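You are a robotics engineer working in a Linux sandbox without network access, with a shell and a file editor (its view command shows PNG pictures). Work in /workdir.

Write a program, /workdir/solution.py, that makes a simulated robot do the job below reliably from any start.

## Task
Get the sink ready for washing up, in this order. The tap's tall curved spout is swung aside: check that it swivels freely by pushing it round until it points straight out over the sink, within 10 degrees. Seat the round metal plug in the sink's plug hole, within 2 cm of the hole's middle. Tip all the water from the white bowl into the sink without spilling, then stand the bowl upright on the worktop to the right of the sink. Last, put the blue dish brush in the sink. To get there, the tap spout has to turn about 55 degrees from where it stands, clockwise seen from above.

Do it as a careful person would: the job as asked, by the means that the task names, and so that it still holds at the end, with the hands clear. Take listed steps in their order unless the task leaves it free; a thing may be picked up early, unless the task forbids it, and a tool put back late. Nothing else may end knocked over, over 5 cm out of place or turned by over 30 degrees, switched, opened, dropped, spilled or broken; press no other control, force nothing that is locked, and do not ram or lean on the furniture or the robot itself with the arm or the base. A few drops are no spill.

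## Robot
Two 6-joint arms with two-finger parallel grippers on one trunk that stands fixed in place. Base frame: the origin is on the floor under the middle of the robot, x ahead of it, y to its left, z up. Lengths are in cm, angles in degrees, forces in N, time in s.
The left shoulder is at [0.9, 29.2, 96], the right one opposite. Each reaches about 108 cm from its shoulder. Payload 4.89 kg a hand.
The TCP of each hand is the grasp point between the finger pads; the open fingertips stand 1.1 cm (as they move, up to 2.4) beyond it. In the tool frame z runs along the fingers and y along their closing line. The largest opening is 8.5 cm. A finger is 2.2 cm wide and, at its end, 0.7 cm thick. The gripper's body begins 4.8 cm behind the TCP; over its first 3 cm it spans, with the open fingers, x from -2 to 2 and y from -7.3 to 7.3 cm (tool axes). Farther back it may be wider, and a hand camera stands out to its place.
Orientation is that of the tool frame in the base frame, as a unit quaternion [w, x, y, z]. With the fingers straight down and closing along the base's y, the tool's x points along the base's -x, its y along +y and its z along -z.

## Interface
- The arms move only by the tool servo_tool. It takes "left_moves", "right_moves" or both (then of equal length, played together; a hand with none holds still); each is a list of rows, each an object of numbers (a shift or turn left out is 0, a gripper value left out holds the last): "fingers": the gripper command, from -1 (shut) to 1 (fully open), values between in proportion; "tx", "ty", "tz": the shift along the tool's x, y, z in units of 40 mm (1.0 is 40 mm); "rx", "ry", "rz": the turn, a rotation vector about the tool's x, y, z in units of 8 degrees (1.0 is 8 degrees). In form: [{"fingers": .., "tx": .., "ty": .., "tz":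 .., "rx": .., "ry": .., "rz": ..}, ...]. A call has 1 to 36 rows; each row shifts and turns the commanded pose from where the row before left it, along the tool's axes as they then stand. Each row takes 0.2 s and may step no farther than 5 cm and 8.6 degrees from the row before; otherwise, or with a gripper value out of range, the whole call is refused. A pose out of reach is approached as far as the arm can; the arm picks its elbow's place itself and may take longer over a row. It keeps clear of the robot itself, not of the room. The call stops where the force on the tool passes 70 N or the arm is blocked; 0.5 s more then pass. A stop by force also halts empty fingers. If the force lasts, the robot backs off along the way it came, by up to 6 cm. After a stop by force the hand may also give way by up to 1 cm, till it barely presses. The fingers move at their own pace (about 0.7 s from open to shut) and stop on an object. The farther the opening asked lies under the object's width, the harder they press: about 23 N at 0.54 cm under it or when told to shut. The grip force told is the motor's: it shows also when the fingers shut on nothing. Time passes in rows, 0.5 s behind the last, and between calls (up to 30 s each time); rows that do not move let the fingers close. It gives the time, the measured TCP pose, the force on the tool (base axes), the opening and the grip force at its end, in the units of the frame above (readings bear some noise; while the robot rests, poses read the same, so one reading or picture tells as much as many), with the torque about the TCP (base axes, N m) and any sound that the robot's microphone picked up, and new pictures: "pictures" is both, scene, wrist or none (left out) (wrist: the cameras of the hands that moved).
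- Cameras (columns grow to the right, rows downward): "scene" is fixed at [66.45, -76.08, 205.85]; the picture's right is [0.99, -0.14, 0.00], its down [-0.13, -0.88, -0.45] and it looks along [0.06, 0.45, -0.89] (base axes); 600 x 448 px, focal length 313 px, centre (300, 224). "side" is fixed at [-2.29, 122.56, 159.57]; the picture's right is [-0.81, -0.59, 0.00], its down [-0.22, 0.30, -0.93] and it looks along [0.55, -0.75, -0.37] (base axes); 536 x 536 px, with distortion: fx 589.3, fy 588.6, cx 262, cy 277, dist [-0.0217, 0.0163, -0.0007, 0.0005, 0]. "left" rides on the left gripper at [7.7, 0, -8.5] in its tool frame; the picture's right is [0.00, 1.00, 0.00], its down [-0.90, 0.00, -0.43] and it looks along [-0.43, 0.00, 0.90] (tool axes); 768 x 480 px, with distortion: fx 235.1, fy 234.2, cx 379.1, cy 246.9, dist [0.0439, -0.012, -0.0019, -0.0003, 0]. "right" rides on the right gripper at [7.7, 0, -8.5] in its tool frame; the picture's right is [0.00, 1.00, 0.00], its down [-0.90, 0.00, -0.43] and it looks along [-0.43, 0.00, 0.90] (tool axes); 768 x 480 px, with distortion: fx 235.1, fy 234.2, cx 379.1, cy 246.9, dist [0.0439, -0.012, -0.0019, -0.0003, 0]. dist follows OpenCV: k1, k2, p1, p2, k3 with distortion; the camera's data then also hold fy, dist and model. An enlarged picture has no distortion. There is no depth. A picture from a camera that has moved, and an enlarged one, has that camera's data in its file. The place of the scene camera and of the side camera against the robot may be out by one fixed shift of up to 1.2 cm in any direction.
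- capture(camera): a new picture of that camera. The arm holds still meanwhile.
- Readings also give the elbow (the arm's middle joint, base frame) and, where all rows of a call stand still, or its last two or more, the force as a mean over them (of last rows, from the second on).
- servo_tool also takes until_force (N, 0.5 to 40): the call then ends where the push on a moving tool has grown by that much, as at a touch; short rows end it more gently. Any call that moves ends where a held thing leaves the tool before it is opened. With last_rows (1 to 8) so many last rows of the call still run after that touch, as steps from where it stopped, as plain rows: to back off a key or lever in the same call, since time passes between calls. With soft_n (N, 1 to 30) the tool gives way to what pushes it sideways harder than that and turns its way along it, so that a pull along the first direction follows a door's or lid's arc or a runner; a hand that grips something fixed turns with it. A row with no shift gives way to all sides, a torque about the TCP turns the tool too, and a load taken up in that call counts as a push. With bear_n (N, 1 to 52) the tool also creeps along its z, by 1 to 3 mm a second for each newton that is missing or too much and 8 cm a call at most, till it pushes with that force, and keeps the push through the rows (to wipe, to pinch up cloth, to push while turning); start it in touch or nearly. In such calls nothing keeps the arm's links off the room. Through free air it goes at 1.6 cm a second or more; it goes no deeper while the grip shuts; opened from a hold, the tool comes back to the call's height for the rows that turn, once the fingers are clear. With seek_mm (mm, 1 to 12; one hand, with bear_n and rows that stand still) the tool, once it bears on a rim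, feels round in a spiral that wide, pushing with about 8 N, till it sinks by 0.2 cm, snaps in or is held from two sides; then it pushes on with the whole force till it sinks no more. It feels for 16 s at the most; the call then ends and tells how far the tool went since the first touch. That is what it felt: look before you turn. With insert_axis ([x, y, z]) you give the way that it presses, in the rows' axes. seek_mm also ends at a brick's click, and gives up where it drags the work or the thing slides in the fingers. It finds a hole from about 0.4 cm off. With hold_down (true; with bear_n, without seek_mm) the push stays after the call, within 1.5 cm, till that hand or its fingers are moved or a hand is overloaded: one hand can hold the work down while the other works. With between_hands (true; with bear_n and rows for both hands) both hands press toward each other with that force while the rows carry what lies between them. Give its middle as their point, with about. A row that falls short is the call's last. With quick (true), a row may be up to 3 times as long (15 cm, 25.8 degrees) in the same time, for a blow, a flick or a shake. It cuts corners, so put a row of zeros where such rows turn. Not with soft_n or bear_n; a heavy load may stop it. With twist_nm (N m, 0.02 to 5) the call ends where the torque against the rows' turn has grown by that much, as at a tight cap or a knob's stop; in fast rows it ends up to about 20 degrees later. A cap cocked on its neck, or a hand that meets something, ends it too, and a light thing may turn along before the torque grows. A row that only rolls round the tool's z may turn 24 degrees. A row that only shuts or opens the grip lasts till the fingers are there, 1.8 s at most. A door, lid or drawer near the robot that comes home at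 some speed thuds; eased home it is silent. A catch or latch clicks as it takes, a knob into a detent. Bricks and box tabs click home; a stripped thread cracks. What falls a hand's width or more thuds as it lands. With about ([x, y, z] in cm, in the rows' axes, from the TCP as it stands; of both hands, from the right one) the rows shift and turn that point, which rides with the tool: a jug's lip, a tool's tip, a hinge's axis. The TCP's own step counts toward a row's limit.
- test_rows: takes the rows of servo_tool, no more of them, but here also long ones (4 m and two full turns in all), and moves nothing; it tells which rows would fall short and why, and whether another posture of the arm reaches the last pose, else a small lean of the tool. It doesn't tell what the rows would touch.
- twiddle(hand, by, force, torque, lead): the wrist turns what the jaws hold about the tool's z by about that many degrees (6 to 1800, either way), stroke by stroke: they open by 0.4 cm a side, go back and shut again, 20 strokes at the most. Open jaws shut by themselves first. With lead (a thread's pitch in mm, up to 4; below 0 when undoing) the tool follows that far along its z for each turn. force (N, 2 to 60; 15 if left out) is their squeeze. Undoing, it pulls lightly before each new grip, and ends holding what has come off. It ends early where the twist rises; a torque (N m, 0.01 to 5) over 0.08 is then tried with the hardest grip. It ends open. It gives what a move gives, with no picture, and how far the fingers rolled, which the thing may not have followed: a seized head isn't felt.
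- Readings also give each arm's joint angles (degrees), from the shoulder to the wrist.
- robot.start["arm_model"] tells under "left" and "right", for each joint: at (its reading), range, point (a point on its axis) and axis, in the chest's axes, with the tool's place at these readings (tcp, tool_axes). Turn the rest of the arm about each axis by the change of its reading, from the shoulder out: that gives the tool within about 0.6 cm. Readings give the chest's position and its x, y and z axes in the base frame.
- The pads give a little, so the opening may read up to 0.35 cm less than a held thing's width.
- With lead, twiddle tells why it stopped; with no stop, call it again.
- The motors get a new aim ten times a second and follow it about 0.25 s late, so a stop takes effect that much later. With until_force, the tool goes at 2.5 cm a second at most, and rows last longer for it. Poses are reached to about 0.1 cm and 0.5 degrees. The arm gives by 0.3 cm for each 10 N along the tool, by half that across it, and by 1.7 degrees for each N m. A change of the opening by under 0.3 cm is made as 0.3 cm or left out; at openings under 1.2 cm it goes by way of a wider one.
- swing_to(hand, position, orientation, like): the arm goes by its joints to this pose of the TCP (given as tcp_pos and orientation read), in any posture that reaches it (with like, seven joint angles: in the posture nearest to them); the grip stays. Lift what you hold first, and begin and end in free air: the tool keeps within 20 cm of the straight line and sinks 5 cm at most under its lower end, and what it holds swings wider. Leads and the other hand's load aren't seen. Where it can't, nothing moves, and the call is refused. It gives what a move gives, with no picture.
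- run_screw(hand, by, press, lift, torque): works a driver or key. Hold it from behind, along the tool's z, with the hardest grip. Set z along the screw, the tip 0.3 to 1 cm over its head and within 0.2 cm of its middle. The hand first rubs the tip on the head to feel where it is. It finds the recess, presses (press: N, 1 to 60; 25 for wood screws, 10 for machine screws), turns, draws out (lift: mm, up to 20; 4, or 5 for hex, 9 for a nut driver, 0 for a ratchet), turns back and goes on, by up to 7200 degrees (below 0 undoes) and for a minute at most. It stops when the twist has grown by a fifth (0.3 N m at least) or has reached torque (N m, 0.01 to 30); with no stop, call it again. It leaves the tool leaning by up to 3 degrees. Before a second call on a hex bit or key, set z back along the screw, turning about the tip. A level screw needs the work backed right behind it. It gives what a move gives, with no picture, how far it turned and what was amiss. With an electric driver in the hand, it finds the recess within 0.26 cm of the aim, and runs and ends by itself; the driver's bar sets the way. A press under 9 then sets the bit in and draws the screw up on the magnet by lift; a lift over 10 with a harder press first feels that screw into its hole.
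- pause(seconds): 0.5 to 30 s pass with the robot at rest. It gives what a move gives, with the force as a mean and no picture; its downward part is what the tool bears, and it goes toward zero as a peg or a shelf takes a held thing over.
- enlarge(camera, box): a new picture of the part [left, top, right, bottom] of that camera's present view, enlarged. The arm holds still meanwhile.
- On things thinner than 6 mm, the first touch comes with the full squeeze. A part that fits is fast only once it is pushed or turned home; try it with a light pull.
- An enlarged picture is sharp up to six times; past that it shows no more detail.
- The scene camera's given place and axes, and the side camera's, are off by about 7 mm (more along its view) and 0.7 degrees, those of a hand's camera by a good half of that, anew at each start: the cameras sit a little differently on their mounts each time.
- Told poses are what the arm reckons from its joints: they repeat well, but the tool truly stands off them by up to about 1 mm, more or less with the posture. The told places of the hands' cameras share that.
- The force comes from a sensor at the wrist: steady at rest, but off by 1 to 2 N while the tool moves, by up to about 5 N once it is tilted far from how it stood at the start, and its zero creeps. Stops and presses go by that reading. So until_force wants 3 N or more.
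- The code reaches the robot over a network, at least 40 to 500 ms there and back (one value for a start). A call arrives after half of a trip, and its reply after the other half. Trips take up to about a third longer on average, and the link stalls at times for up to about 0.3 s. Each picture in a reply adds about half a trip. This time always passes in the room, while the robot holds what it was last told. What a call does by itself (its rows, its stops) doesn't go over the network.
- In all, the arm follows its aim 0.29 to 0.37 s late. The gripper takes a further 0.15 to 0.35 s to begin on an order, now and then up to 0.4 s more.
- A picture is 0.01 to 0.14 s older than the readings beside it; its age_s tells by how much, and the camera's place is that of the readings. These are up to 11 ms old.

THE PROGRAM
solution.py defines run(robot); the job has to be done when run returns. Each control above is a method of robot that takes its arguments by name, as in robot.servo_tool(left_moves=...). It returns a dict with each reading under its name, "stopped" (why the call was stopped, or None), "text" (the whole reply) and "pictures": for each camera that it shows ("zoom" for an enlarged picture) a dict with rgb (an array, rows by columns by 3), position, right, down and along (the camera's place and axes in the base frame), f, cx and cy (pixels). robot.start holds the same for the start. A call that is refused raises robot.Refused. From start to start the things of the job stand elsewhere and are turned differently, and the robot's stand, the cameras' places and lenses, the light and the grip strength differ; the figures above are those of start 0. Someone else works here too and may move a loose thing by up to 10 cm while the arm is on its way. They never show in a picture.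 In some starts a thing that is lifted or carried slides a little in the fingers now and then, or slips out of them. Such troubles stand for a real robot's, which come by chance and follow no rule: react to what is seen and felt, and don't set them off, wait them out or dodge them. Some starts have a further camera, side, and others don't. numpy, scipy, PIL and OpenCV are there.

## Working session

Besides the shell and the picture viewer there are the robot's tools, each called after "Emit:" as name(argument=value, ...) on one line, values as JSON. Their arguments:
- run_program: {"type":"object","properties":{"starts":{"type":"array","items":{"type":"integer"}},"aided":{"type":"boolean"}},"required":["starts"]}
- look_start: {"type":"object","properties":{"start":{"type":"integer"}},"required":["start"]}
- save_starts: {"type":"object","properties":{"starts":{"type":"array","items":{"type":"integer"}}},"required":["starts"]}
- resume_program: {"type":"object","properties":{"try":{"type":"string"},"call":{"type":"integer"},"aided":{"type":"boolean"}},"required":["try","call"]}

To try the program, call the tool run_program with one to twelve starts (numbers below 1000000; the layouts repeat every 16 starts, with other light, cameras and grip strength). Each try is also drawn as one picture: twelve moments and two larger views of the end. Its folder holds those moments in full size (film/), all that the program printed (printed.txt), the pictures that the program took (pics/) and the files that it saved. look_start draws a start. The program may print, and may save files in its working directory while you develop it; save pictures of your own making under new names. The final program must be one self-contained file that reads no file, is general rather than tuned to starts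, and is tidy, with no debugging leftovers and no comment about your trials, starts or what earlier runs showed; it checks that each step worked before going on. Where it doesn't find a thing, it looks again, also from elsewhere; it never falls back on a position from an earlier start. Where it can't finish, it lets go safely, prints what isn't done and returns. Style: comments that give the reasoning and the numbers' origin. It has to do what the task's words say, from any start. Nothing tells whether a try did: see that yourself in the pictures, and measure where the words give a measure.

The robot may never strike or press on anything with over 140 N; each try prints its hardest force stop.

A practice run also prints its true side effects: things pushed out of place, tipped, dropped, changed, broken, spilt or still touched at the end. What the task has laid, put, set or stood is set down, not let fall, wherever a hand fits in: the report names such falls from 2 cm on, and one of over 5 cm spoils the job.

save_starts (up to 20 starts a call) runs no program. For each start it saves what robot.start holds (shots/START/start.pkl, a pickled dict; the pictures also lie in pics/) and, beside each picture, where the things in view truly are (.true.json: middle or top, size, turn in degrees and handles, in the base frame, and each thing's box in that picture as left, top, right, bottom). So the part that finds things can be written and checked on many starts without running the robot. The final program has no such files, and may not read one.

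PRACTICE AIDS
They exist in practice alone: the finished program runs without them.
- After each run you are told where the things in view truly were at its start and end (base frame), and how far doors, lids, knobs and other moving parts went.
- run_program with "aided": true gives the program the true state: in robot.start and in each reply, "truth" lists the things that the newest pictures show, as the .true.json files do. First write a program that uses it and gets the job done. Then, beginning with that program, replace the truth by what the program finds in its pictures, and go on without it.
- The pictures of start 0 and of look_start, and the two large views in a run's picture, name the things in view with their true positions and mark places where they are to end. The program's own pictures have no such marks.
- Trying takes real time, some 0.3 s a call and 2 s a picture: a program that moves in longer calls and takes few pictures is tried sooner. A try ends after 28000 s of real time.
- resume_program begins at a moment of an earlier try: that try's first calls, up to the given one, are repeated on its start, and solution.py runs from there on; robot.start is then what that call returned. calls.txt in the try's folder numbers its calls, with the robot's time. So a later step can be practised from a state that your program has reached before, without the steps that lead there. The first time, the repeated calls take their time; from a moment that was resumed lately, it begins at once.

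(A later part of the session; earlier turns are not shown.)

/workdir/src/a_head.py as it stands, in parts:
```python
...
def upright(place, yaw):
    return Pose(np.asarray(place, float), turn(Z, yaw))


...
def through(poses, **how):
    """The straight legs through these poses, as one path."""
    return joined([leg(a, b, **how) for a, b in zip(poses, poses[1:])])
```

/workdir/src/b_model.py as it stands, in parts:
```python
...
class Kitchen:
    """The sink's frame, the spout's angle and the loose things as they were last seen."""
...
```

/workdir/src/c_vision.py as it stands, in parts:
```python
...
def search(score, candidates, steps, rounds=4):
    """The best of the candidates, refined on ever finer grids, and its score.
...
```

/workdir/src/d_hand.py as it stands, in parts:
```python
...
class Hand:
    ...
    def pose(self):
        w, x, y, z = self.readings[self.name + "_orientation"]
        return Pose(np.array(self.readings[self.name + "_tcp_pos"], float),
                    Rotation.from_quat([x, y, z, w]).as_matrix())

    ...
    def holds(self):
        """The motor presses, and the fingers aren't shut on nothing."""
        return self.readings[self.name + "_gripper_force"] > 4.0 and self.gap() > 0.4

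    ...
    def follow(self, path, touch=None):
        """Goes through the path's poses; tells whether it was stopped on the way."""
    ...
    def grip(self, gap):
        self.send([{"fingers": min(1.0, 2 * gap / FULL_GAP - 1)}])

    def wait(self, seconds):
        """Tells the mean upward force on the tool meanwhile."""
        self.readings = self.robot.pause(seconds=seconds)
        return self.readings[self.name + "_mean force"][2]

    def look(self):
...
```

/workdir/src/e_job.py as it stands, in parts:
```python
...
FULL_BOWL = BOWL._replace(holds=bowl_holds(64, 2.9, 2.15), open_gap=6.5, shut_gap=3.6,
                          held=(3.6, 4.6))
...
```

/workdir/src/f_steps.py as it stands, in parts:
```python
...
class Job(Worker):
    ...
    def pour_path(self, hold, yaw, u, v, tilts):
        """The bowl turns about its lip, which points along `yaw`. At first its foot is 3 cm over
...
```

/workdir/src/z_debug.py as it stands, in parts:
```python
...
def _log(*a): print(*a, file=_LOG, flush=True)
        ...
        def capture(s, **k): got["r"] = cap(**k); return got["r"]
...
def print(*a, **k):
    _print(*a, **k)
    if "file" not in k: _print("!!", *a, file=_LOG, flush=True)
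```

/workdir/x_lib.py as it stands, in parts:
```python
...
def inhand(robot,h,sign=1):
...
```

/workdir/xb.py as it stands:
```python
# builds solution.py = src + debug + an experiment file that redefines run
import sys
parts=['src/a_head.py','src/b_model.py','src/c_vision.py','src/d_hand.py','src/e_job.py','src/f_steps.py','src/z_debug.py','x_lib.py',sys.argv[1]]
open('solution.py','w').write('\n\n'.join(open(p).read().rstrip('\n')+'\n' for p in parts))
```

Emit:
run_program(starts=[6,4,3,0], aided=true)

```text
start 6: the program ran to its end; ended at 442 s after 146 calls; force stops 0; side effects: none; picture: runs/017_start6/film.png
truly, at the start (base frame, cm): tap spout middle [108.3, 13.6, 118.2], turned to 55.0 degrees (shut 0.0, open 60.0); plug middle [83.9, -24.5, 92.3], turned 97.0 degrees; kitchen sink plug hole top [92.3, 20.0, 74.0], turned -90.0 degrees; washing-up bowl middle [75.4, 69.8, 95.2], turned 9.0 degrees; sink bowl middle [89.5, 20.0, 75.2], turned -90.0 degrees; right worktop top [88.8, -47.3, 91.0], turned -90.0 degrees; dish brush middle [73.6, -39.7, 93.0], turned 13.0 degrees; sink bowl inside top [89.3, 20.0, 74.0], turned -90.0 degrees
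truly, at the end (base frame, cm): tap spout middle [105.0, 20.0, 118.2], turned to -0.2 degrees (shut 0.0, open 60.0); plug middle [92.3, 20.2, 75.3], turned -157.0 degrees; kitchen sink plug hole top [92.3, 20.0, 74.0], turned -90.0 degrees; washing-up bowl middle [75.9, 70.2, 95.2], turned 10.0 degrees; sink bowl middle [89.5, 20.0, 75.2], turned -90.0 degrees; right worktop top [88.8, -47.3, 91.0], turned -90.0 degrees; dish brush middle [62.5, 6.6, 93.0], turned 90.0 degrees; sink bowl inside top [89.3, 20.0, 74.0], turned -90.0 degrees
truly, parts that move: tap spout turns from 0 (shut) to 60 (open) degrees: 55 at the start, -0.2 to 55 on the way, -0.2 at the end; tap lever turns from 0 (shut) to 40 (open) degrees: -0 at the start, -0 to -0 on the way, -0 at the end; top drawer slides from 0 (shut) to 475 (open) mm: 0 at the start, 0 to 0 on the way, 0 at the end; second drawer slides from 0 (shut) to 475 (open) mm: 0 at the start, 0 to 0 on the way, 0 at the end
  return np.nanmean(a, axis, out=out, keepdims=keepdims)
Taking it up anew: the bowl isn't where it was
Taking it up anew: the bowl has been moved
Taking it up anew: the bowl isn't where it was
Taking it up anew: the bowl isn't where it was
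Taking it up anew: the bowl has been moved
Taking it up anew: the bowl isn't where it was
Taking it up anew: the bowl isn't where it was
Taking it up anew: the bowl isn't where it was
Stopped at tipping out the rest: it didn't come right in 8 tries.
Not done: tipping out the rest; standing the bowl right of the sink; putting the brush in the sink; checking the plug again; checking the spout again

start 4: the program ran to its end; ended at 595 s after 181 calls; force stops 0; side effects: none; picture: runs/017_start4/film.png
truly, at the start (base frame, cm): tap spout middle [103.3, 13.6, 118.2], turned to 55.0 degrees (shut 0.0, open 60.0); plug middle [94.1, -29.2, 92.3], turned -55.0 degrees; kitchen sink plug hole top [87.3, 20.0, 74.0], turned -90.0 degrees; washing-up bowl middle [69.3, 69.0, 95.2], turned 157.0 degrees; sink bowl middle [84.5, 20.0, 75.2], turned -90.0 degrees; right worktop top [83.8, -47.3, 91.0], turned -90.0 degrees; dish brush middle [64.1, -11.2, 93.0], turned 11.0 degrees; sink bowl inside top [84.3, 20.0, 74.0], turned -90.0 degrees
truly, at the end (base frame, cm): tap spout middle [100.0, 20.1, 118.2], turned to -0.7 degrees (shut 0.0, open 60.0); plug middle [87.3, 19.8, 75.3], turned -41.0 degrees; kitchen sink plug hole top [87.3, 20.0, 74.0], turned -90.0 degrees; washing-up bowl middle [68.4, -27.9, 95.2], turned 95.0 degrees; sink bowl middle [84.5, 20.0, 75.2], turned -90.0 degrees; right worktop top [83.8, -47.3, 91.0], turned -90.0 degrees; dish brush middle [77.8, 24.3, 76.0], turned 89.0 degrees; sink bowl inside top [84.3, 20.0, 74.0], turned -90.0 degrees
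truly, parts that move: tap spout turns from 0 (shut) to 60 (open) degrees: 55 at the start, -0.7 to 55 on the way, -0.7 at the end; tap lever turns from 0 (shut) to 40 (open) degrees: -0 at the start, -0 to -0 on the way, -0 at the end; top drawer slides from 0 (shut) to 475 (open) mm: 0 at the start, 0 to 0 on the way, 0 at the end; second drawer slides from 0 (shut) to 475 (open) mm: 0 at the start, 0 to 0 on the way, 0 at the end; right sink cupboard door turns from 0 (shut) to 94 (open) degrees: 0 at the start, 0 to 0 on the way, 0 at the end; left sink cupboard door turns from 0 (shut) to 94 (open) degrees: 0 at the start, 0 to 0 on the way, 0 at the end
Taking it up anew: the fingers missed the plug
  return np.nanmean(a, axis, out=out, keepdims=keepdims)

start 3: the program ran to its end; ended at 484 s after 153 calls; force stops 0; side effects: none; picture: runs/017_start3/film.png
truly, at the start (base frame, cm): tap spout middle [103.3, 18.6, 118.2], turned to 55.0 degrees (shut 0.0, open 60.0); plug middle [84.7, -8.1, 92.3], turned 121.0 degrees; kitchen sink plug hole top [87.3, 25.0, 74.0], turned -90.0 degrees; washing-up bowl middle [86.4, 62.4, 95.2], turned 61.0 degrees; sink bowl middle [84.5, 25.0, 75.2], turned -90.0 degrees; right worktop top [83.8, -42.3, 91.0], turned -90.0 degrees; dish brush middle [65.8, -22.9, 93.0], turned 177.0 degrees; sink bowl inside top [84.3, 25.0, 74.0], turned -90.0 degrees
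truly, at the end (base frame, cm): tap spout middle [100.0, 25.0, 118.2], turned to -0.3 degrees (shut 0.0, open 60.0); plug middle [87.1, 25.3, 75.3], turned -150.0 degrees; kitchen sink plug hole top [87.3, 25.0, 74.0], turned -90.0 degrees; washing-up bowl middle [68.2, -17.2, 95.2], turned -4.0 degrees; sink bowl middle [84.5, 25.0, 75.2], turned -90.0 degrees; right worktop top [83.8, -42.3, 91.0], turned -90.0 degrees; dish brush middle [77.3, 25.0, 76.0], turned -91.0 degrees; sink bowl inside top [84.3, 25.0, 74.0], turned -90.0 degrees
truly, parts that move: tap spout turns from 0 (shut) to 60 (open) degrees: 55 at the start, -0.3 to 55 on the way, -0.3 at the end; tap lever turns from 0 (shut) to 40 (open) degrees: -0 at the start, -0 to -0 on the way, -0 at the end; top drawer slides from 0 (shut) to 475 (open) mm: 0 at the start, 0 to 0 on the way, 0 at the end; left sink cupboard door turns from 0 (shut) to 94 (open) degrees: 0 at the start, 0 to 0 on the way, 0 at the end
  return np.nanmean(a, axis, out=out, keepdims=keepdims)

start 0: the program ran to its end; ended at 408 s after 120 calls; force stops 0; side effects: suds bowl tipped; suds bowl was dropped, not set down; picture: runs/017_start0/film.png
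truly, at the start (base frame, cm): tap spout middle [103.3, 18.6, 118.2], turned to 55.0 degrees (shut 0.0, open 60.0); plug middle [93.8, -22.0, 92.3], turned 167.0 degrees; kitchen sink plug hole top [87.3, 25.0, 74.0], turned -90.0 degrees; washing-up bowl middle [73.2, 59.8, 95.2], turned 173.0 degrees; sink bowl middle [84.5, 25.0, 75.2], turned -90.0 degrees; right worktop top [83.8, -42.3, 91.0], turned -90.0 degrees; dish brush middle [68.9, -18.0, 93.0], turned -5.0 degrees; sink bowl inside top [84.3, 25.0, 74.0], turned -90.0 degrees
truly, at the end (base frame, cm): tap spout middle [100.0, 25.1, 118.2], turned to -0.9 degrees (shut 0.0, open 60.0); plug middle [87.4, 25.0, 75.3], turned -84.0 degrees; kitchen sink plug hole top [87.3, 25.0, 74.0], turned -90.0 degrees; washing-up bowl middle [79.2, 39.8, 80.2], turned 29.0 degrees; sink bowl middle [84.5, 25.0, 75.2], turned -90.0 degrees; right worktop top [83.8, -42.3, 91.0], turned -90.0 degrees; dish brush middle [68.9, -18.0, 93.0], turned -5.0 degrees; sink bowl inside top [84.3, 25.0, 74.0], turned -90.0 degrees
truly, parts that move: tap spout turns from 0 (shut) to 60 (open) degrees: 55 at the start, -0.9 to 55 on the way, -0.9 at the end; tap lever turns from 0 (shut) to 40 (open) degrees: -0 at the start, -0 to -0 on the way, -0 at the end; top drawer slides from 0 (shut) to 475 (open) mm: 0 at the start, 0 to 0 on the way, 0 at the end; second drawer slides from 0 (shut) to 475 (open) mm: 0 at the start, 0 to 0 on the way, 0 at the end
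Taking it up anew: the fingers missed the plug
  return np.nanmean(a, axis, out=out, keepdims=keepdims)
Taking it up anew: the left hand was stopped: stopped in row 1 (left hand): the held thing left the tool; the commanded pose is now the measured one
Stopped at tipping out most of the water: the bowl isn't to be found.
Not done: tipping out most of the water; tipping out the rest; standing the bowl right of the sink; putting the brush in the sink; checking the plug again; checking the spout again
```

```bash
cd /workdir && cat > lg.sh <<'E'
#!/bin/bash
# lg.sh run from-pattern lines
cut -c1-260 runs/$1/log.txt | grep -v "^    route" | sed -E 's/tap spout:[^ ]* [^ ]* [^ ]* //; s/shift=[^n]*n=[0-9]*//; s/\{.until_force.: ([0-9]*).0\}/u\1/; s/stopped in row//; s/ the commanded pose.*//; s/washing-up //; s/dish //; s/ +/ /g; s/: the force on the tool changed.*//' | awk -v p="$2" '$0 ~ p{f=1} f' | head -${3:-30} | cut -c1-170
E
chmod +x lg.sh; ./lg.sh 017_start0 lighten_bowl 24; echo; ./lg.sh 017_start6 "> place Way.bowl" 36;  grep -B14 -A1 "fingers missed" runs/017_start4/log.txt | cut -c1-170 | grep -v route;  grep -B14 -A1 "fingers missed" runs/017_start0/log.txt | cut -c1-170 | grep -v route
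```

```text
> lighten_bowl 
 best_pour bowl 38 -> [<[-8.04 0. 5.3 ] -90>,-90,-11.00,4] q=[] 0.1s
> pick Way(bowl left lean=64 start=<[72.98 60. 90.92] 30> goal=<[72.98 60. 90.92] 30> room=2.1)
> park 
 #85 t=280 r rows=21 at=[ 35.1 -55.9 126. ] e=0.13/0.4 F=[-0.4, 1.1, 0.2] gap=8.52 gf=0.1 
 #86 t=288 l rows=30 at=[ 62.8 54.2 106.6] e=0.22/0.5 F=[-1.8, 1.6, 0.4] gap=8.52 gf=0.0 
 #87 look left plug:[87.4, 25.0, 75.3]/-84.0/0 bowl:[73.2, 59.8, 95.2]/173.0/0 brush:[68.9, -18.0, 93.0]/-5.0/0
 spot bowl view87 [72.98 60. 90.92] -> <[73.27 59.75 91.12] 0> q=[0.68] 0.1s
 #88 t=290 l rows=1 at=[ 62.8 54.2 106.6] e=0.21/0.5 F=[-1.9, 1.6, 0.4] gap=6.53 gf=0.2 
 #89 t=293 l rows=7 at=[60.6 52.7 99.4] e=0.26/0.3 F=[-1.6, 2.7, 0.0] gap=6.53 gf=0.0 
 #90 t=297 l rows=15 u5 at=[65. 55.2 96.9] e=0.26/0.3 F=[-2.3, 2.3, -0.4] gap=6.53 gf=0.0 
 #91 t=300 l rows=9 u5 at=[66.1 55.8 96.3] e=0.29/0.3 F=[-2.5, 2.7, -0.5] gap=6.53 gf=0.0 
 #92 t=302 l rows=1 at=[66. 55.7 96.2] e=0.39/1.7 F=[-4.5, 0.5, -0.3] gap=4.01 gf=10.6 
 #93 t=305 l rows=9 at=[66.1 55.8 99.6] e=0.08/0.9 F=[-1.9, 2.6, -12.4] gap=4.39 gf=17.1 
 #94 t=312 l rows=23 at=[67.8 53.5 99.5] e=0.17/1.3 F=[-2.6, 3.0, -15.3] gap=4.37 gf=17.1 
 #95 t=318 l rows=20 at=[76.4 46.9 99.2] e=0.09/0.1 F=[-1.0, 1.0, -15.1] gap=4.37 gf=17.0 
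 #96 t=326 l rows=36 at=[ 76.3 45.6 107.7] e=0.15/0.7 F=[-0.6, 0.5, -10.9] gap=4.2 gf=13.9 
 #97 t=327 l rows=3 at=[ 76.3 45.2 108.4] e=0.19/0.7 F=[-0.7, 0.4, -10.1] gap=4.03 gf=10.7 
 #98 wait F=[-0.22, 0.12, -3.68] gap=3.65
 #99 t=332 l rows=20 at=[ 76.2 45.1 108.4] e=9.38/37.8 F=[-0.1, 0.0, -1.4] gap=3.65 gf=0.0 SHORT 1 (left hand): the held thing left the tool;
!! Taking it up anew: the left hand was stopped: 1 (left hand): the held thing left the tool;
> recover 
 #100 t=335 l rows=1 at=[ 76.3 45.1 108.2] e=0.13/0.0 F=[-0.2, 0.1, -1.1] gap=8.52 gf=0.0 
 #101 look left plug:[87.4, 25.0, 75.3]/-84.0/0 bowl:[79.2, 39.8, 80.2]/29.0/46 brush:[68.9, -18.0, 93.0]/-5.0/0

> place Way(bowl left lean=64 start=<[75.33 70.03 90.78] 30> goal=<[75.33 70.03 90.78] 30> room=1.7) <[75.33 70.03 90.78] 30>
 #108 t=326 l rows=28 at=[71.1 56.2 99.4] e=0.11/0.3 F=[-1.1, 0.5, -7.6] gap=3.99 gf=12.6 
 #109 t=331 l rows=23 at=[68.3 66. 99.5] e=0.09/0.2 F=[0.7, 0.1, -7.5] gap=3.99 gf=13.2 
 #110 wait F=[0.79, 0.06, -7.32] gap=3.99
 #111 t=334 l rows=9 u5 at=[68.4 65.9 97. ] e=0.09/0.3 F=[0.9, 0.5, -6.8] gap=3.99 gf=12.6 
 #112 t=337 l rows=16 u5 at=[68.4 66. 96.3] e=2.21/0.3 F=[0.8, 0.3, -5.6] gap=3.95 gf=11.3 SHORT 8 (left hand)
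 #113 t=338 l rows=1 at=[68.4 66. 96.3] e=0.05/0.0 F=[0.9, 0.1, 0.7] gap=6.54 gf=0.1 
 #114 t=341 l rows=12 at=[ 60.6 61.5 100.7] e=0.05/0.0 F=[1.4, 0.3, 0.5] gap=6.57 gf=0.1 
 #115 t=342 l rows=1 at=[ 60.6 61.5 100.7] e=0.07/0.0 F=[1.5, 0.3, 0.6] gap=8.51 gf=0.1 
 #116 look left plug:[92.3, 20.2, 75.3]/-157.0/0 bowl:[75.9, 70.2, 95.2]/10.0/0 brush:[62.5, 6.6, 93.0]/90.0/0
 spot bowl view116 [75.33 70.03 90.78] -> None q=[0.04] 0.1s
 #117 wait F=[1.32, 0.38, 0.48] gap=8.51
 place Way(bowl left lean=64 start=<[75.33 70.03 90.78] 30> goal=<[75.33 70.03 90.78] 30> room=1.7) <[75.33 70.03 90.78] 30> -> 7.80 q=[0.04] 0.1s
 bowl_is_light -> True q=[] 0.0s
 bowl_is_empty -> False q=[] 0.0s
> empty_bowl 
 best_pour bowl 96 -> [<[-8.13 0. 4.5 ] -90>,-100,-11.00,4] q=[] 0.2s
 #118 t=351 l rows=30 at=[ 70.1 20.1 121. ] e=0.19/0.4 F=[0.7, 0.9, -0.5] gap=8.51 gf=0.1 
 #119 look left plug:[92.3, 20.2, 75.3]/-157.0/0 bowl:[75.9, 70.2, 95.2]/10.0/0 brush:[62.5, 6.6, 93.0]/90.0/0
 spot bowl view119 -> <[75.83 70.64 90.68] 0> q=[0.62] 0.7s
> pick Way(bowl left lean=39 start=<[75.83 70.64 90.68] 30> goal=<[ 73.03 -21.86 91.12] -30> room=3.5)
 #120 t=358 l rows=29 at=[ 63.4 63.4 102.9] e=0.13/0.3 F=[0.4, 0.0, 0.0] gap=8.51 gf=0.0 
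 #121 look left plug:[92.3, 20.2, 75.3]/-157.0/0 bowl:[75.9, 70.2, 95.2]/10.0/0 brush:[62.5, 6.6, 93.0]/90.0/0
 spot bowl view121 [75.83 70.64 90.68] -> None q=[0.11] 0.1s
!! Taking it up anew: the bowl isn't where it was
> recover 
 bowl_is_empty -> False q=[] 0.0s
> empty_bowl 
 best_pour bowl 96 -> [<[-8.13 0. 4.5 ] -90>,-100,-11.00,4] q=[] 0.2s
 #122 t=365 l rows=29 at=[ 70.2 20. 121. ] e=0.22/0.3 F=[0.1, 0.7, -0.6] gap=8.51 gf=0.0 
 #123 look left plug:[92.3, 20.2, 75.3]/-157.0/0 bowl:[75.9, 70.2, 95.2]/10.0/0 brush:[62.5, 6.6, 93.0]/90.0/0
 spot bowl view123 -> <[75.98 70.84 90.48] 0> q=[0.59] 0.8s
> pick Way(bowl left lean=39 start=<[75.98 70.84 90.48] 30> goal=<[ 73.03 -21.86 91.12] -30> room=3.5)
 #124 t=372 l rows=29 at=[ 63.6 63.6 102.8] e=0.11/0.4 F=[0.7, 0.2, 0.2] gap=8.51 gf=0.0 
 #125 look left plug:[92.3, 20.2, 75.3]/-157.0/0 bowl:[75.9, 70.2, 95.2]/10.0/0 brush:[62.5, 6.6, 93.0]/90.0/0
 spot bowl view125 [75.98 70.84 90.48] -> <[74.48 69.19 91.48] 0> q=[0.3] 0.1s
  relay plug <[ 93.85 -29.    90.88] 0>  list24 -> Way(plug right lean=18 start=<[ 93.85 -29.    90.88] 30> goal=<[ 64.25 -19.    90.88] 90> room=3.5) q=[] 0.8s
> pick Way(plug right lean=18 start=<[ 93.85 -29.    90.88] 30> goal=<[ 64.25 -19.    90.88] 90> room=3.5)
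    #29 t=102 r rows=22  at=[ 91.2 -30.4 102.1] e=0.11/0.2 F=[1.1, 0.6, 0.6] gap=8.51 gf=0.0  
    #30 look right shift=[0.27 0.01 0.71] n=2 tap spout:[100.0, 20.1, 118.2]/-0.7/ plug:[94.1, -29.2, 92.3]/-55.0/0 washing-up bowl:[69.3, 69.0, 95.2]/157.0/0 dish brush:
  spot plug view30 [ 93.85 -29.    90.88] -> <[ 94.1  -29.25  90.88] 0> q=[0.84] 0.1s
    #31 t=104 r rows=1  at=[ 91.2 -30.4 102.1] e=0.11/0.2 F=[1.0, 0.5, 0.7] gap=4.4 gf=0.0  
    #32 t=106 r rows=3  at=[ 92.3 -30.2  99.3] e=0.08/0.2 F=[0.7, 0.6, 0.6] gap=4.4 gf=0.1  
    #33 t=109 r rows=10 {'until_force': 5.0} at=[ 93.2 -29.6  96. ] e=0.13/0.2 F=[0.7, 0.1, 0.9] gap=4.4 gf=0.0  
    #34 t=111 r rows=9 {'until_force': 5.0} at=[ 93.6 -29.5  94.5] e=0.06/0.2 F=[1.2, 1.0, 0.5] gap=4.4 gf=0.0  
    #35 t=113 r rows=1  at=[ 93.6 -29.5  94.5] e=0.07/0.2 F=[1.2, 0.8, 0.4] gap=0.0 gf=32.9  
    #36 t=115 r rows=1  at=[ 93.6 -29.5  94.5] e=0.07/0.2 F=[0.9, 0.9, 0.6] gap=4.37 gf=0.1  
    #37 t=117 r rows=10  at=[ 91.5 -30.7 102.1] e=0.10/0.2 F=[1.0, 0.4, 0.1] gap=4.37 gf=0.1  
    #38 t=119 r rows=1  at=[ 91.5 -30.7 102.1] e=0.08/0.2 F=[1.2, 0.6, 0.2] gap=8.47 gf=0.1  
!! Taking it up anew: the fingers missed the plug
> recover 
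  relay plug <[ 93.75 -21.97  90.88] 0>  list24 -> Way(plug right lean=10 start=<[ 93.75 -21.97  90.88] 0> goal=<[61.2  -7.91 90.88] 15> room=3.5) q=[] 0.6s
> pick Way(plug right lean=10 start=<[ 93.75 -21.97  90.88] 0> goal=<[61.2  -7.91 90.88] 15> room=3.5)
    #26 t=93 r rows=22  at=[ 92.2 -22.  102.4] e=0.05/0.1 F=[0.7, 0.7, 0.2] gap=8.52 gf=0.0  
    #27 look right shift=[ 0.19  0.33 -0.74] n=2 tap spout:[100.0, 25.1, 118.2]/-0.9/ plug:[93.8, -22.0, 92.3]/167.0/0 washing-up bowl:[73.2, 59.8, 95.2]/173.0/0 dish bru
  spot plug view27 [ 93.75 -21.97  90.88] -> <[ 93.85 -21.97  90.88] 0> q=[0.8] 0.1s
    #28 t=96 r rows=1  at=[ 92.2 -22.  102.4] e=0.06/0.1 F=[0.7, 0.9, 0.2] gap=4.44 gf=0.0  
    #29 t=98 r rows=3  at=[ 92.8 -22.   99.5] e=0.07/0.1 F=[0.2, 0.2, -0.3] gap=4.44 gf=0.2  
    #30 t=101 r rows=10 {'until_force': 5.0} at=[ 93.4 -22.   96. ] e=0.04/0.1 F=[0.1, -0.3, 0.1] gap=4.44 gf=0.0  
    #31 t=104 r rows=9 {'until_force': 5.0} at=[ 93.6 -21.9  94.5] e=0.09/0.1 F=[-0.5, 0.3, 0.9] gap=4.44 gf=0.1  
    #32 t=106 r rows=1  at=[ 93.6 -21.9  94.5] e=0.07/0.2 F=[-0.3, 0.2, 0.6] gap=0.0 gf=18.4  
    #33 t=107 r rows=1  at=[ 93.6 -21.9  94.5] e=0.07/0.2 F=[-0.3, 0.2, 1.0] gap=4.44 gf=0.1  
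    #34 t=110 r rows=10  at=[ 92.2 -21.9 102.4] e=0.10/0.2 F=[0.3, 0.0, -0.8] gap=4.44 gf=0.0  
    #35 t=113 r rows=1  at=[ 92.2 -21.9 102.3] e=0.10/0.2 F=[0.2, -0.2, -0.5] gap=8.52 gf=0.0  
!! Taking it up anew: the fingers missed the plug
> recover 
```

```bash
cd /workdir && for r in 010 011 012 013; do echo == $r; grep -E "STATE|SHORT" runs/${r}_start6/log.txt | sed -E 's/ +/ /g; s/STATE//; s/side [^ ]* //' | cut -c1-110 | head -34; done; grep -h "gf=" runs/017_start*/log.txt | grep -E "gap=2\.(0|4)" | awk '{print $3, $NF}' | sed 's/gf=//' | awk '{print $1, int($2/2)*2}' | uniq | tr '\n' ';'
```

```text
== 010
 #105 t=385 l rows=14 {'until_force': 4} at=[74.4 68.3 95.9] e=0.50/0.2 F=[0.5, 0.4, 0.6] gap=5.51 gf=0.0 SHOR
== 011
 #6 t=258 l rows=14 {'until_force': 4} at=[69.3 66.3 95.4] e=0.28/0.3 F=[0.9, 0.2, 0.6] gap=6.04 gf=0.1 SHORT 
 #51 t=316 l rows=14 {'until_force': 4} at=[70.1 66.7 95.6] e=0.28/0.5 F=[0.3, -0.5, 0.5] gap=6.04 gf=0.0 SHOR
 #88 t=357 l rows=10 at=[70.3 66.7 96.4] e=0.94/0.4 F=[1.2, 0.7, -1.3] gap=3.61 gf=1.0 SHORT stopped in row 8 
== 012
  asked 4.7
  gap 4.71 gf 0.0 Fz 0.8 T 0.09 tilt 0 cz 95.2 | rel 65 zr -2.64 yr -2.20
  asked 4.38
  gap 4.45 gf 0.1 Fz 0.8 T 0.11 tilt 0 cz 95.2 | rel 65 zr -2.64 yr -2.20
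  asked 4.06
  gap 4.10 gf 1.9 Fz 3.8 T 0.21 tilt 0 cz 95.2 | rel 65 zr -2.59 yr -2.09
  asked 3.74
  gap 3.99 gf 11.2 Fz 1.1 T 0.72 tilt 0 cz 95.2 | rel 64 zr -2.56 yr -2.36
  lift
  gap 4.29 gf 16.7 Fz -10.9 T 1.04 tilt 2 cz 96.1 | rel 67 zr -2.43 yr -2.36 | rel 63 zr -2.41 yr -1.62
  gap 4.29 gf 16.5 Fz -11.4 T 1.00 tilt 3 cz 97.5 | rel 68 zr -2.41 yr -2.56 | rel 62 zr -2.38 yr -1.45
  shake
  gap 4.33 gf 16.9 Fz -10.5 T 1.03 tilt 3 cz 97.4 | rel 68 zr -2.38 yr -2.46 | rel 62 zr -2.35 yr -1.35
  gap 4.33 gf 17.4 Fz -10.6 T 1.06 tilt 3 cz 97.4 | rel 68 zr -2.42 yr -2.44 | rel 62 zr -2.40 yr -1.34
  gap 4.33 gf 17.0 Fz -11.0 T 1.07 tilt 3 cz 97.4 | rel 68 zr -2.38 yr -2.42 | rel 62 zr -2.35 yr -1.31
  gap 4.37 gf 17.5 Fz -10.9 T 1.03 tilt 4 cz 97.3 | rel 69 zr -2.34 yr -2.51 | rel 61 zr -2.30 yr -1.03
 #52 t=312 l rows=9 {'until_force': 4} at=[68.2 65.5 96.5] e=0.68/0.3 F=[0.8, -0.5, 1.1] gap=6.99 gf=0.0 SHORT
  asked 5.7
  gap 5.74 gf 0.0 Fz 0.9 T 0.10 tilt 0 cz 95.2 | rel 75 zr -1.94 yr -2.61
  asked 5.38
  gap 5.40 gf 0.1 Fz 0.9 T 0.10 tilt 0 cz 95.2 | rel 75 zr -1.93 yr -2.60
  asked 5.06
  gap 5.17 gf 1.2 Fz 3.5 T 0.13 tilt 0 cz 95.2 | rel 75 zr -1.91 yr -2.53
  asked 4.74
  gap 4.90 gf 3.0 Fz 6.8 T 0.16 tilt 0 cz 95.2 | rel 75 zr -1.85 yr -2.42
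  asked 4.42
  gap 4.71 gf 14.0 Fz 2.3 T 0.75 tilt 3 cz 95.5 | rel 77 zr -1.97 yr -3.52 | rel 71 zr -2.12 yr -2.42
  lift
  gap 4.83 gf 20.2 Fz -11.1 T 1.06 tilt 1 cz 96.3 | rel 76 zr -1.76 yr -2.65 | rel 74 zr -1.81 yr -2.29
  gap 4.83 gf 19.9 Fz -10.9 T 1.01 tilt 1 cz 97.6 | rel 76 zr -1.83 yr -2.66 | rel 74 zr -1.88 yr -2.29
  shake
  gap 4.86 gf 21.0 Fz -10.2 T 1.14 tilt 1 cz 97.6 | rel 76 zr -1.77 yr -2.65 | rel 74 zr -1.82 yr -2.29
  gap 4.86 gf 20.7 Fz -10.7 T 1.09 tilt 1 cz 97.5 | rel 76 zr -1.76 yr -2.57 | rel 74 zr -1.82 yr -2.20
  gap 4.90 gf 21.2 Fz -11.0 T 1.06 tilt 1 cz 97.5 | rel 76 zr -1.73 yr -2.57 | rel 74 zr -1.78 yr -2.20
== 013
  gap 3.84 gf 11.5 Fz 0.9 T 0.69 tilt 0 cz 95.3 | rel 62 zr -2.70 yr -2.34
  gap 4.26 gf 17.0 Fz -11.1 T 0.90 tilt 5 cz 97.0 | rel 68 zr -2.38 yr -2.47 | rel 58 zr -2.27 yr -0.62
  gap 4.26 gf 17.4 Fz -11.2 T 0.97 tilt 5 cz 97.3 | rel 68 zr -2.17 yr -2.42 | rel 58 zr -2.06 yr -0.58
  gap 4.22 gf 17.1 Fz -11.5 T 0.95 tilt 19 cz 99.0 | rel 67 zr -2.28 yr -2.29
  gap 3.99 gf 13.6 Fz -10.2 T 0.65 tilt 31 cz 101.6 | rel 65 zr -2.38 yr -2.43
  gap 3.84 gf 9.9 Fz -7.6 T 0.29 tilt 44 cz 103.8 | rel 62 zr -2.54 yr -2.36
  asked 3.1
  gap 3.80 gf 9.4 Fz -7.3 T 0.27 tilt 44 cz 103.8 | rel 63 zr -2.53 yr -2.36
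  asked 2.75
  gap 3.80 gf 9.0 Fz -7.4 T 0.28 tilt 44 cz 103.8 | rel 63 zr -2.53 yr -2.36
  asked 2.4
  gap 3.80 gf 9.3 Fz -7.3 T 0.27 tilt 44 cz 103.8 | rel 63 zr -2.53 yr -2.36
  asked 2.05
  gap 3.80 gf 9.2 Fz -7.3 T 0.29 tilt 44 cz 103.8 | rel 63 zr -2.53 yr -2.36
  asked 1.7
  gap 3.80 gf 9.2 Fz -7.3 T 0.26 tilt 44 cz 103.8 | rel 63 zr -2.53 yr -2.36
  asked 1.3
  gap 3.80 gf 9.7 Fz -7.3 T 0.23 tilt 44 cz 103.8 | rel 63 zr -2.53 yr -2.36
  asked 0
  gap 3.80 gf 9.2 Fz -7.3 T 0.29 tilt 44 cz 103.8 | rel 63 zr -2.53 yr -2.36
  gap 1.63 gf 17.0 Fz -7.2 T 0.33 tilt 39 cz 102.3 | rel 32 zr -1.90 yr -0.89
  gap 1.63 gf 16.9 Fz -7.2 T 0.33 tilt 53 cz 104.0 | rel 32 zr -1.90 yr -0.89
  gap 1.06 gf 20.3 Fz -6.9 T 0.38 tilt 54 cz 105.7 | rel 19 zr -1.78 yr -0.51
  gap 1.06 gf 21.6 Fz -6.1 T 0.27 tilt 68 cz 106.2 | rel 19 zr -1.90 yr -0.55
  gap 1.06 gf 20.7 Fz -5.7 T 0.21 tilt 82 cz 106.2 | rel 19 zr -1.85 yr -0.47
  gap 1.06 gf 20.2 Fz -5.9 T 0.37 tilt 57 cz 105.8 | rel 19 zr -1.71 yr -0.49
  gap 1.06 gf 20.8 Fz -6.1 T 0.38 tilt 33 cz 104.1 | rel 20 zr -1.80 yr -0.61
  gap 1.06 gf 20.7 Fz -6.1 T 0.43 tilt 8 cz 101.5 | rel 20 zr -1.71 yr -0.61 | rel 4 zr 0.69 yr 1.10
  gap 1.63 gf 20.6 Fz -5.5 T 0.50 tilt 1 cz 96.1 | rel 38 zr -1.80 yr -1.26 | rel 36 zr -1.62 yr -0.94
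  gap 1.63 gf 21.0 Fz -5.7 T 0.44 tilt 1 cz 96.1 | rel 38 zr -1.80 yr -1.25 | rel 36 zr -1.62 yr -0.93
  gap 1.67 gf 20.6 Fz -5.7 T 0.46 tilt 1 cz 96.0 | rel 38 zr -1.76 yr -1.19 | rel 36 zr -1.58 yr -0.87
  gap 1.67 gf 20.4 Fz -5.8 T 0.47 tilt 0 cz 95.9 | rel 37 zr -1.65 yr -0.89
  gap 1.82 gf 19.4 Fz -5.7 T 0.53 tilt 4 cz 95.3 | rel 41 zr -1.63 yr -0.97 | rel 33 zr -0.92 yr 0.32
r 22;r 0;l 26;l 0;r 26;r 28;r 26;r 0;l 26;l 28;l 26;l 28;l 26;l 0;r 40;r 42;r 40;r 42;r 0;l 40;l 42;l 40;l 0;l 42;l 40;l 42;l 40;l 42;l 0;r 20;r 0;l 20;l 0;r 20;r 0;
```

```bash
cd /workdir && for r in 009 010 011; do echo == $r; grep -vE "^    #|route|T= " runs/${r}_start6/log.txt | sed -E 's/ +/ /g' | cut -c1-150 | tail -28; done; cat x8.py | head -30
```

```text
== 009
['stopped', 'text', 't', 'left_tcp_pos', 'left_orientation', 'left_ft_force', 'left_torque', 'left_finger_gap', 'left_gripper_force', 'left_joint angl
 TRUTH {'centre': [75.4, 69.8, 95.2], 'yaw': 9.0, 'tilt': 0, 'foot_top_z': [91.0, 99.5]}
 TRUTH {'centre': [75.4, 69.7, 95.3], 'yaw': 9.0, 'tilt': 1, 'foot_top_z': [90.9, 99.8]}
 TRUTH {'centre': [75.3, 69.7, 95.4], 'yaw': 9.0, 'tilt': 2, 'foot_top_z': [90.7, 100.1]}
 TRUTH {'centre': [75.3, 69.7, 95.7], 'yaw': 9.0, 'tilt': 6, 'foot_top_z': [90.1, 101.4]}
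 TRUTH {'centre': [75.2, 69.7, 96.0], 'yaw': 9.0, 'tilt': 11, 'foot_top_z': [89.5, 102.5]}
 TRUTH {'centre': [75.2, 69.7, 96.2], 'yaw': 9.0, 'tilt': 14, 'foot_top_z': [89.0, 103.5]}
 TRUTH {'centre': [75.3, 69.7, 96.2], 'yaw': 9.0, 'tilt': 13, 'foot_top_z': [89.1, 103.3]}
 TRUTH {'centre': [75.4, 69.6, 96.1], 'yaw': 7.0, 'tilt': 13, 'foot_top_z': [89.3, 103.0]}
 TRUTH {'centre': [75.6, 69.7, 96.8], 'yaw': 8.0, 'tilt': 8, 'foot_top_z': [90.8, 102.7]}
 TRUTH {'centre': [75.5, 69.6, 97.2], 'yaw': 8.0, 'tilt': 7, 'foot_top_z': [91.5, 103.0]}
 TRUTH {'centre': [75.4, 69.6, 97.2], 'yaw': 8.0, 'tilt': 7, 'foot_top_z': [91.4, 103.0]}
 TRUTH {'centre': [75.4, 69.6, 97.2], 'yaw': 8.0, 'tilt': 7, 'foot_top_z': [91.4, 103.0]}
== 010
 TRUTH {'centre': [75.5, 69.9, 96.1], 'yaw': 9.0, 'tilt': 12, 'foot_top_z': [89.3, 102.9]}
 TRUTH {'centre': [75.5, 69.9, 96.5], 'yaw': 9.0, 'tilt': 18, 'foot_top_z': [88.5, 104.5]}
 TRUTH {'centre': [76.1, 70.0, 96.3], 'yaw': 8.0, 'tilt': 14, 'foot_top_z': [89.0, 103.5]}
 TRUTH {'centre': [76.2, 69.9, 96.2], 'yaw': 7.0, 'tilt': 14, 'foot_top_z': [89.1, 103.4]}
========= 51 -4.4
 TRUTH {'centre': [76.8, 70.4, 95.2], 'yaw': 8.0, 'tilt': 0, 'foot_top_z': [91.0, 99.5]}
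 TRUTH {'centre': [77.4, 70.7, 95.3], 'yaw': 8.0, 'tilt': 0, 'foot_top_z': [91.0, 99.6]}
 TRUTH {'centre': [77.3, 70.6, 96.9], 'yaw': 8.0, 'tilt': 1, 'foot_top_z': [92.4, 101.5]}
 TRUTH {'centre': [77.4, 70.7, 98.3], 'yaw': 8.0, 'tilt': 1, 'foot_top_z': [93.8, 102.8]}
 TRUTH {'centre': [77.3, 70.7, 99.7], 'yaw': 8.0, 'tilt': 2, 'foot_top_z': [95.1, 104.3]}
 TRUTH {'centre': [77.3, 70.6, 99.5], 'yaw': 8.0, 'tilt': 1, 'foot_top_z': [95.1, 103.9]}
 TRUTH {'centre': [77.5, 70.6, 96.5], 'yaw': 5.0, 'tilt': 19, 'foot_top_z': [88.4, 104.6]}
========= 58 -4.4
 TRUTH {'centre': [78.4, 71.2, 95.2], 'yaw': 6.0, 'tilt': 0, 'foot_top_z': [91.0, 99.5]}
 TRUTH {'centre': [79.6, 71.8, 95.4], 'yaw': 6.0, 'tilt': 1, 'foot_top_z': [90.8, 99.9]}
 TRUTH {'centre': [79.6, 71.9, 95.8], 'yaw': 6.0, 'tilt': 7, 'foot_top_z': [89.9, 101.7]}
 TRUTH {'centre': [79.8, 71.4, 96.2], 'yaw': 2.0, 'tilt': 13, 'foot_top_z': [89.2, 103.1]}
 TRUTH {'centre': [79.7, 71.4, 97.3], 'yaw': 2.0, 'tilt': 14, 'foot_top_z': [90.1, 104.5]}
 TRUTH {'centre': [79.6, 71.4, 97.4], 'yaw': 2.0, 'tilt': 14, 'foot_top_z': [90.2, 104.5]}
 TRUTH {'centre': [79.6, 71.4, 97.3], 'yaw': 2.0, 'tilt': 14, 'foot_top_z': [90.2, 104.4]}
========= 51 -5.2
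 TRUTH {'centre': [80.0, 71.6, 95.2], 'yaw': 2.0, 'tilt': 0, 'foot_top_z': [91.0, 99.5]}
 TRUTH {'centre': [80.7, 71.8, 95.5], 'yaw': 1.0, 'tilt': 1, 'foot_top_z': [90.9, 100.1]}
 TRUTH {'centre': [80.7, 71.8, 97.1], 'yaw': 1.0, 'tilt': 2, 'foot_top_z': [92.3, 101.9]}
 TRUTH {'centre': [80.6, 71.8, 98.5], 'yaw': 1.0, 'tilt': 2, 'foot_top_z': [93.7, 103.3]}
 TRUTH {'centre': [80.6, 71.8, 99.8], 'yaw': 1.0, 'tilt': 2, 'foot_top_z': [95.0, 104.6]}
 TRUTH {'centre': [80.6, 71.8, 99.8], 'yaw': 1.0, 'tilt': 2, 'foot_top_z': [95.0, 104.6]}
 TRUTH {'centre': [80.6, 71.8, 99.8], 'yaw': 1.0, 'tilt': 2, 'foot_top_z': [95.0, 104.6]}
== 011
========= 51 -4.9
 TRUTH {'centre': [75.4, 69.8, 95.2], 'yaw': 9.0, 'tilt': 0, 'foot_top_z': [91.0, 99.5]}
 TRUTH {'centre': [75.4, 69.8, 95.2], 'yaw': 9.0, 'tilt': 0, 'foot_top_z': [91.0, 99.5]}
 TRUTH {'centre': [75.4, 69.8, 95.2], 'yaw': 9.0, 'tilt': 0, 'foot_top_z': [91.0, 99.5]}
 TRUTH {'centre': [75.4, 69.8, 95.2], 'yaw': 9.0, 'tilt': 0, 'foot_top_z': [91.0, 99.5]}
 TRUTH {'centre': [75.4, 69.8, 95.3], 'yaw': 9.0, 'tilt': 0, 'foot_top_z': [91.0, 99.5]}
 TRUTH {'centre': [75.5, 69.7, 95.4], 'yaw': 9.0, 'tilt': 2, 'foot_top_z': [90.8, 100.0]}
 TRUTH {'centre': [75.5, 69.8, 96.6], 'yaw': 9.0, 'tilt': 1, 'foot_top_z': [92.0, 101.2]}
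 TRUTH {'centre': [75.6, 69.8, 98.0], 'yaw': 9.0, 'tilt': 1, 'foot_top_z': [93.4, 102.6]}
 TRUTH {'centre': [75.5, 69.8, 98.0], 'yaw': 9.0, 'tilt': 1, 'foot_top_z': [93.4, 102.6]}
 TRUTH {'centre': [75.6, 69.8, 98.0], 'yaw': 9.0, 'tilt': 1, 'foot_top_z': [93.4, 102.6]}
 TRUTH {'centre': [75.6, 69.8, 98.0], 'yaw': 9.0, 'tilt': 1, 'foot_top_z': [93.4, 102.6]}
========= 57 -4.9
 TRUTH {'centre': [75.9, 70.0, 95.2], 'yaw': 9.0, 'tilt': 0, 'foot_top_z': [91.0, 99.5]}
 TRUTH {'centre': [75.9, 70.0, 95.2], 'yaw': 9.0, 'tilt': 0, 'foot_top_z': [91.0, 99.5]}
 TRUTH {'centre': [75.9, 70.0, 95.2], 'yaw': 9.0, 'tilt': 0, 'foot_top_z': [91.0, 99.5]}
 TRUTH {'centre': [75.9, 70.0, 95.2], 'yaw': 9.0, 'tilt': 0, 'foot_top_z': [91.0, 99.5]}
 TRUTH {'centre': [76.4, 70.3, 95.3], 'yaw': 8.0, 'tilt': 0, 'foot_top_z': [91.0, 99.5]}
 TRUTH {'centre': [76.5, 70.2, 95.4], 'yaw': 8.0, 'tilt': 2, 'foot_top_z': [90.6, 100.2]}
 TRUTH {'centre': [76.6, 70.4, 95.6], 'yaw': 8.0, 'tilt': 4, 'foot_top_z': [90.4, 100.7]}
 TRUTH {'centre': [76.8, 70.5, 96.0], 'yaw': 8.0, 'tilt': 10, 'foot_top_z': [89.6, 102.4]}
 TRUTH {'centre': [77.2, 70.3, 96.0], 'yaw': 5.0, 'tilt': 10, 'foot_top_z': [89.7, 102.3]}
 TRUTH {'centre': [77.2, 70.3, 96.0], 'yaw': 5.0, 'tilt': 10, 'foot_top_z': [89.7, 102.3]}
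 TRUTH {'centre': [77.2, 70.3, 95.9], 'yaw': 5.0, 'tilt': 9, 'foot_top_z': [89.7, 102.2]}
def hold2(lean,zr,yr=-0.9,side=1):
    z, x = np.sin(np.radians(lean)) * X - np.cos(np.radians(lean)) * Z, -side * Y
    out=-np.cos(np.radians(lean))*X-np.sin(np.radians(lean))*Z
    rim=np.array([-9.7,0,8.5])
    return Pose(rim-zr*z-yr*out, np.array([x, np.cross(z, x), z]).T)
def trial(robot,h,yaw,lean,zr,yr,gaps):
    _log('=========',lean,zr)
    t=tr(robot); c=np.array(t['centre']); c[2]=91
    G=compose(upright(c,yaw),hold2(lean,zr,yr))
    h.grip(6); h.go(backed(G,8)); h.go(backed(G,2.5),step=1.5); h.wait(.5)
    h.feel(G,4,0.2)
    for g in gaps:
        h.grip(g); h.wait(.5); ft(h); tr(robot)
        if h.readings['left_gripper_force']>7: break
    h.look()
    for i in range(2):
        h.go(shifted(h.aim,1.3*Z),step=0.4); h.wait(.5); ft(h); tr(robot)
    h.look()
    for i in range(3):
        h.go(shifted(h.aim,6*Z),step=2); h.go(shifted(h.aim,-6*Z),step=2); h.wait(.5); ft(h); tr(robot)
    h.look()
    h.go(G,step=0.5); h.grip(6); h.go(backed(G,8))
def run(robot):
    job=Job(robot); job.kitchen=Kitchen(upright([92.3,20,91],0)); h=job.left
    trial(robot,h,30,51,-4.9,-1.4,[4.2,3.85,3.5,3.15,2.8,2.45])
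    trial(robot,h,30,57,-4.9,-1.6,[4.9,4.55,4.2,3.85,3.5,3.15,2.8])
    trial(robot,h,30,46,-4.9,-1.2,[3.85,3.5,3.15,2.8,2.45,2.1])
```

```bash
cd /workdir && for r in 010 011; do echo == $r; python3 - <<E
import re
last=''
for l in open('runs/${r}_start6/log.txt'):
    if '====' in l: print(l.strip())
    if 'T=' in l:
        m=re.search(r'T= (\[.*?\]) F= (\[.*?\]) gap (\S+) gf (\S+)',l); import numpy as np
        last=f"T {np.linalg.norm(eval(m[1])):.2f} Fz {eval(m[2])[2]:.0f} g {m[3]} gf {m[4]}"
    if 'TRUTH' in l and last: print(' ',last,'t',re.search(r"'tilt': (\d+)",l)[1],'z',re.search(r", ([\d.]+)\], 'yaw",l)[1],end=' |'); last=''
print()
E
done; ls runs/011_start6/pics/*left.png | tr '\n' ' '
```

```text
== 010
========= 44 -4.4
  T 0.93 Fz -5 g 1.94 gf 15.8 t 5 z 95.8 |  T 0.86 Fz -11 g 3.15 gf 12.7 t 6 z 95.7 |  T 0.75 Fz -10 g 3.69 gf 12.3 t 12 z 96.1 |  T 0.64 Fz -8 g 4.03 gf 11.9 t 18 z 96.5 |  T 0.91 Fz -9 g 3.38 gf 14.4 t 14 z 96.3 |  T 0.91 Fz -8 g 3.31 gf 15.2 t 14 z 96.2 |========= 51 -4.4
  T 0.92 Fz -5 g 3.23 gf 14.2 t 0 z 95.3 |  T 0.90 Fz -11 g 3.23 gf 13.9 t 1 z 96.9 |  T 0.86 Fz -12 g 3.23 gf 13.6 t 1 z 98.3 |  T 0.81 Fz -12 g 3.23 gf 14.0 t 2 z 99.7 |  T 0.95 Fz -11 g 3.31 gf 13.4 t 1 z 99.5 |  T 0.79 Fz -9 g 4.48 gf 13.1 t 19 z 96.5 |========= 58 -4.4
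  T 0.75 Fz -4 g 3.99 gf 13.4 t 1 z 95.4 |  T 0.57 Fz -8 g 4.37 gf 12.3 t 7 z 95.8 |  T 0.87 Fz -11 g 4.6 gf 15.6 t 13 z 96.2 |  T 0.90 Fz -11 g 4.67 gf 17.2 t 14 z 97.3 |  T 0.95 Fz -11 g 4.67 gf 15.9 t 14 z 97.4 |  T 0.99 Fz -11 g 4.67 gf 16.8 t 14 z 97.3 |========= 51 -5.2
  T 0.82 Fz -5 g 3.08 gf 14.2 t 1 z 95.5 |  T 0.91 Fz -11 g 3.12 gf 14.1 t 2 z 97.1 |  T 0.83 Fz -11 g 3.12 gf 14.0 t 2 z 98.5 |  T 0.77 Fz -12 g 3.12 gf 13.9 t 2 z 99.8 |  T 0.81 Fz -11 g 3.12 gf 14.0 t 2 z 99.8 |  T 0.81 Fz -11 g 3.12 gf 14.1 t 2 z 99.8 |
== 011
========= 51 -4.9
  T 0.11 Fz 1 g 4.26 gf 0.2 t 0 z 95.2 |  T 0.05 Fz 1 g 3.84 gf 0.2 t 0 z 95.2 |  T 0.07 Fz 3 g 3.61 gf 1.4 t 0 z 95.2 |  T 0.35 Fz 5 g 3.38 gf 3.9 t 0 z 95.3 |  T 0.84 Fz 1 g 3.19 gf 12.8 t 2 z 95.4 |  T 0.89 Fz -12 g 3.31 gf 14.0 t 1 z 96.6 |  T 0.81 Fz -12 g 3.31 gf 13.9 t 1 z 98.0 |  T 0.91 Fz -11 g 3.31 gf 13.7 t 1 z 98.0 |  T 0.97 Fz -11 g 3.31 gf 13.8 t 1 z 98.0 |  T 0.91 Fz -11 g 3.34 gf 14.3 t 1 z 98.0 |========= 57 -4.9
  T 0.08 Fz 0 g 4.9 gf 0.1 t 0 z 95.2 |  T 0.09 Fz 0 g 4.52 gf 0.1 t 0 z 95.2 |  T 0.19 Fz 2 g 4.33 gf 2.0 t 0 z 95.2 |  T 0.25 Fz 3 g 4.03 gf 2.6 t 0 z 95.3 |  T 0.80 Fz 0 g 3.72 gf 11.2 t 2 z 95.4 |  T 0.73 Fz -11 g 4.26 gf 13.3 t 4 z 95.6 |  T 0.61 Fz -7 g 4.48 gf 12.1 t 10 z 96.0 |  T 0.71 Fz -7 g 4.33 gf 14.3 t 10 z 96.0 |  T 0.74 Fz -8 g 4.33 gf 14.4 t 10 z 96.0 |  T 0.73 Fz -7 g 4.29 gf 14.6 t 9 z 95.9 |
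runs/011_start6/pics/137_left.png runs/011_start6/pics/144_left.png runs/011_start6/pics/157_left.png runs/011_start6/pics/182_left.png runs/011_start6/pics/189_left.png runs/011_start6/pics/202_left.png 
```

```bash
cd /workdir && cat > x11.py <<'E'
def run(robot):
    job=Job(robot); h=job.left
    T={t['name']:t for t in robot.capture(camera='scene')['truth']}
    job.kitchen=k=Kitchen(upright(np.array(T['kitchen sink plug hole']['top'])+17*Z,0)); k.spout=[0]
    hold=FULL_BOWL.holds[0]
    pour=(hold,-90,-11.0,4)
    h.wait(.5); inhand(robot,h)
    h.grip(0)
    h.wait(.5); inhand(robot,h)
    for a,b in ((0,20),(20,30),(30,35),(35,40),(40,45),(45,50),(50,55),(55,60),(60,70),(70,80),(80,90),(90,100),(100,110)):
        if h.follow(through([h.aim]+job.pour_path(*pour,range(a+1,b+1)))): break
        h.wait(1); _log('   STATE tilt',b); inhand(robot,h)
        if b in (20,35,45,70): h.look()
E
python3 xb.py x11.py; cat > st.sh <<'E'
grep -E "STATE|SHORT|====" runs/$1/log.txt | sed -E 's/ +/ /g; s/STATE//; s/side [^ ]* //; s/ the commanded pose.*//' | cut -c1-150 | awk '/^ *(tilt|asked)/{printf "%s:",$0; next} {print}'
E
chmod +x st.sh
```

```text
(no output)
```

Emit:
resume_program(try="017_start0", call=95, aided=true)

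```text
start 0: the program ran to its end; ended at 398 s after 49 calls; force stops 0; side effects: suds bowl tipped; suds bowl is still touched; picture: runs/018_start0/film.png
truly, at the start (base frame, cm): tap spout middle [103.3, 18.6, 118.2], turned to 55.0 degrees (shut 0.0, open 60.0); plug middle [93.8, -22.0, 92.3], turned 167.0 degrees; kitchen sink plug hole top [87.3, 25.0, 74.0], turned -90.0 degrees; washing-up bowl middle [73.2, 59.8, 95.2], turned 173.0 degrees; sink bowl middle [84.5, 25.0, 75.2], turned -90.0 degrees; right worktop top [83.8, -42.3, 91.0], turned -90.0 degrees; dish brush middle [68.9, -18.0, 93.0], turned -5.0 degrees; sink bowl inside top [84.3, 25.0, 74.0], turned -90.0 degrees
truly, at the end (base frame, cm): tap spout middle [100.0, 25.1, 118.2], turned to -0.9 degrees (shut 0.0, open 60.0); plug middle [87.4, 25.0, 75.3], turned -84.0 degrees; kitchen sink plug hole top [87.3, 25.0, 74.0], turned -90.0 degrees; washing-up bowl middle [76.2, 24.0, 103.2], turned 35.0 degrees; sink bowl middle [84.5, 25.0, 75.2], turned -90.0 degrees; right worktop top [83.8, -42.3, 91.0], turned -90.0 degrees; dish brush middle [68.9, -18.0, 93.0], turned -5.0 degrees; sink bowl inside top [84.3, 25.0, 74.0], turned -90.0 degrees; tap lever middle [107.8, 19.0, 98.2], turned to -0.0 degrees (shut 0.0, open 40.0)
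truly, parts that move: tap spout turns from 0 (shut) to 60 (open) degrees: 55 at the start, -0.9 to 55 on the way, -0.9 at the end; tap lever turns from 0 (shut) to 40 (open) degrees: -0 at the start, -0 to -0 on the way, -0 at the end; top drawer slides from 0 (shut) to 475 (open) mm: 0 at the start, 0 to 0 on the way, 0 at the end; second drawer slides from 0 (shut) to 475 (open) mm: 0 at the start, 0 to 0 on the way, 0 at the end
```

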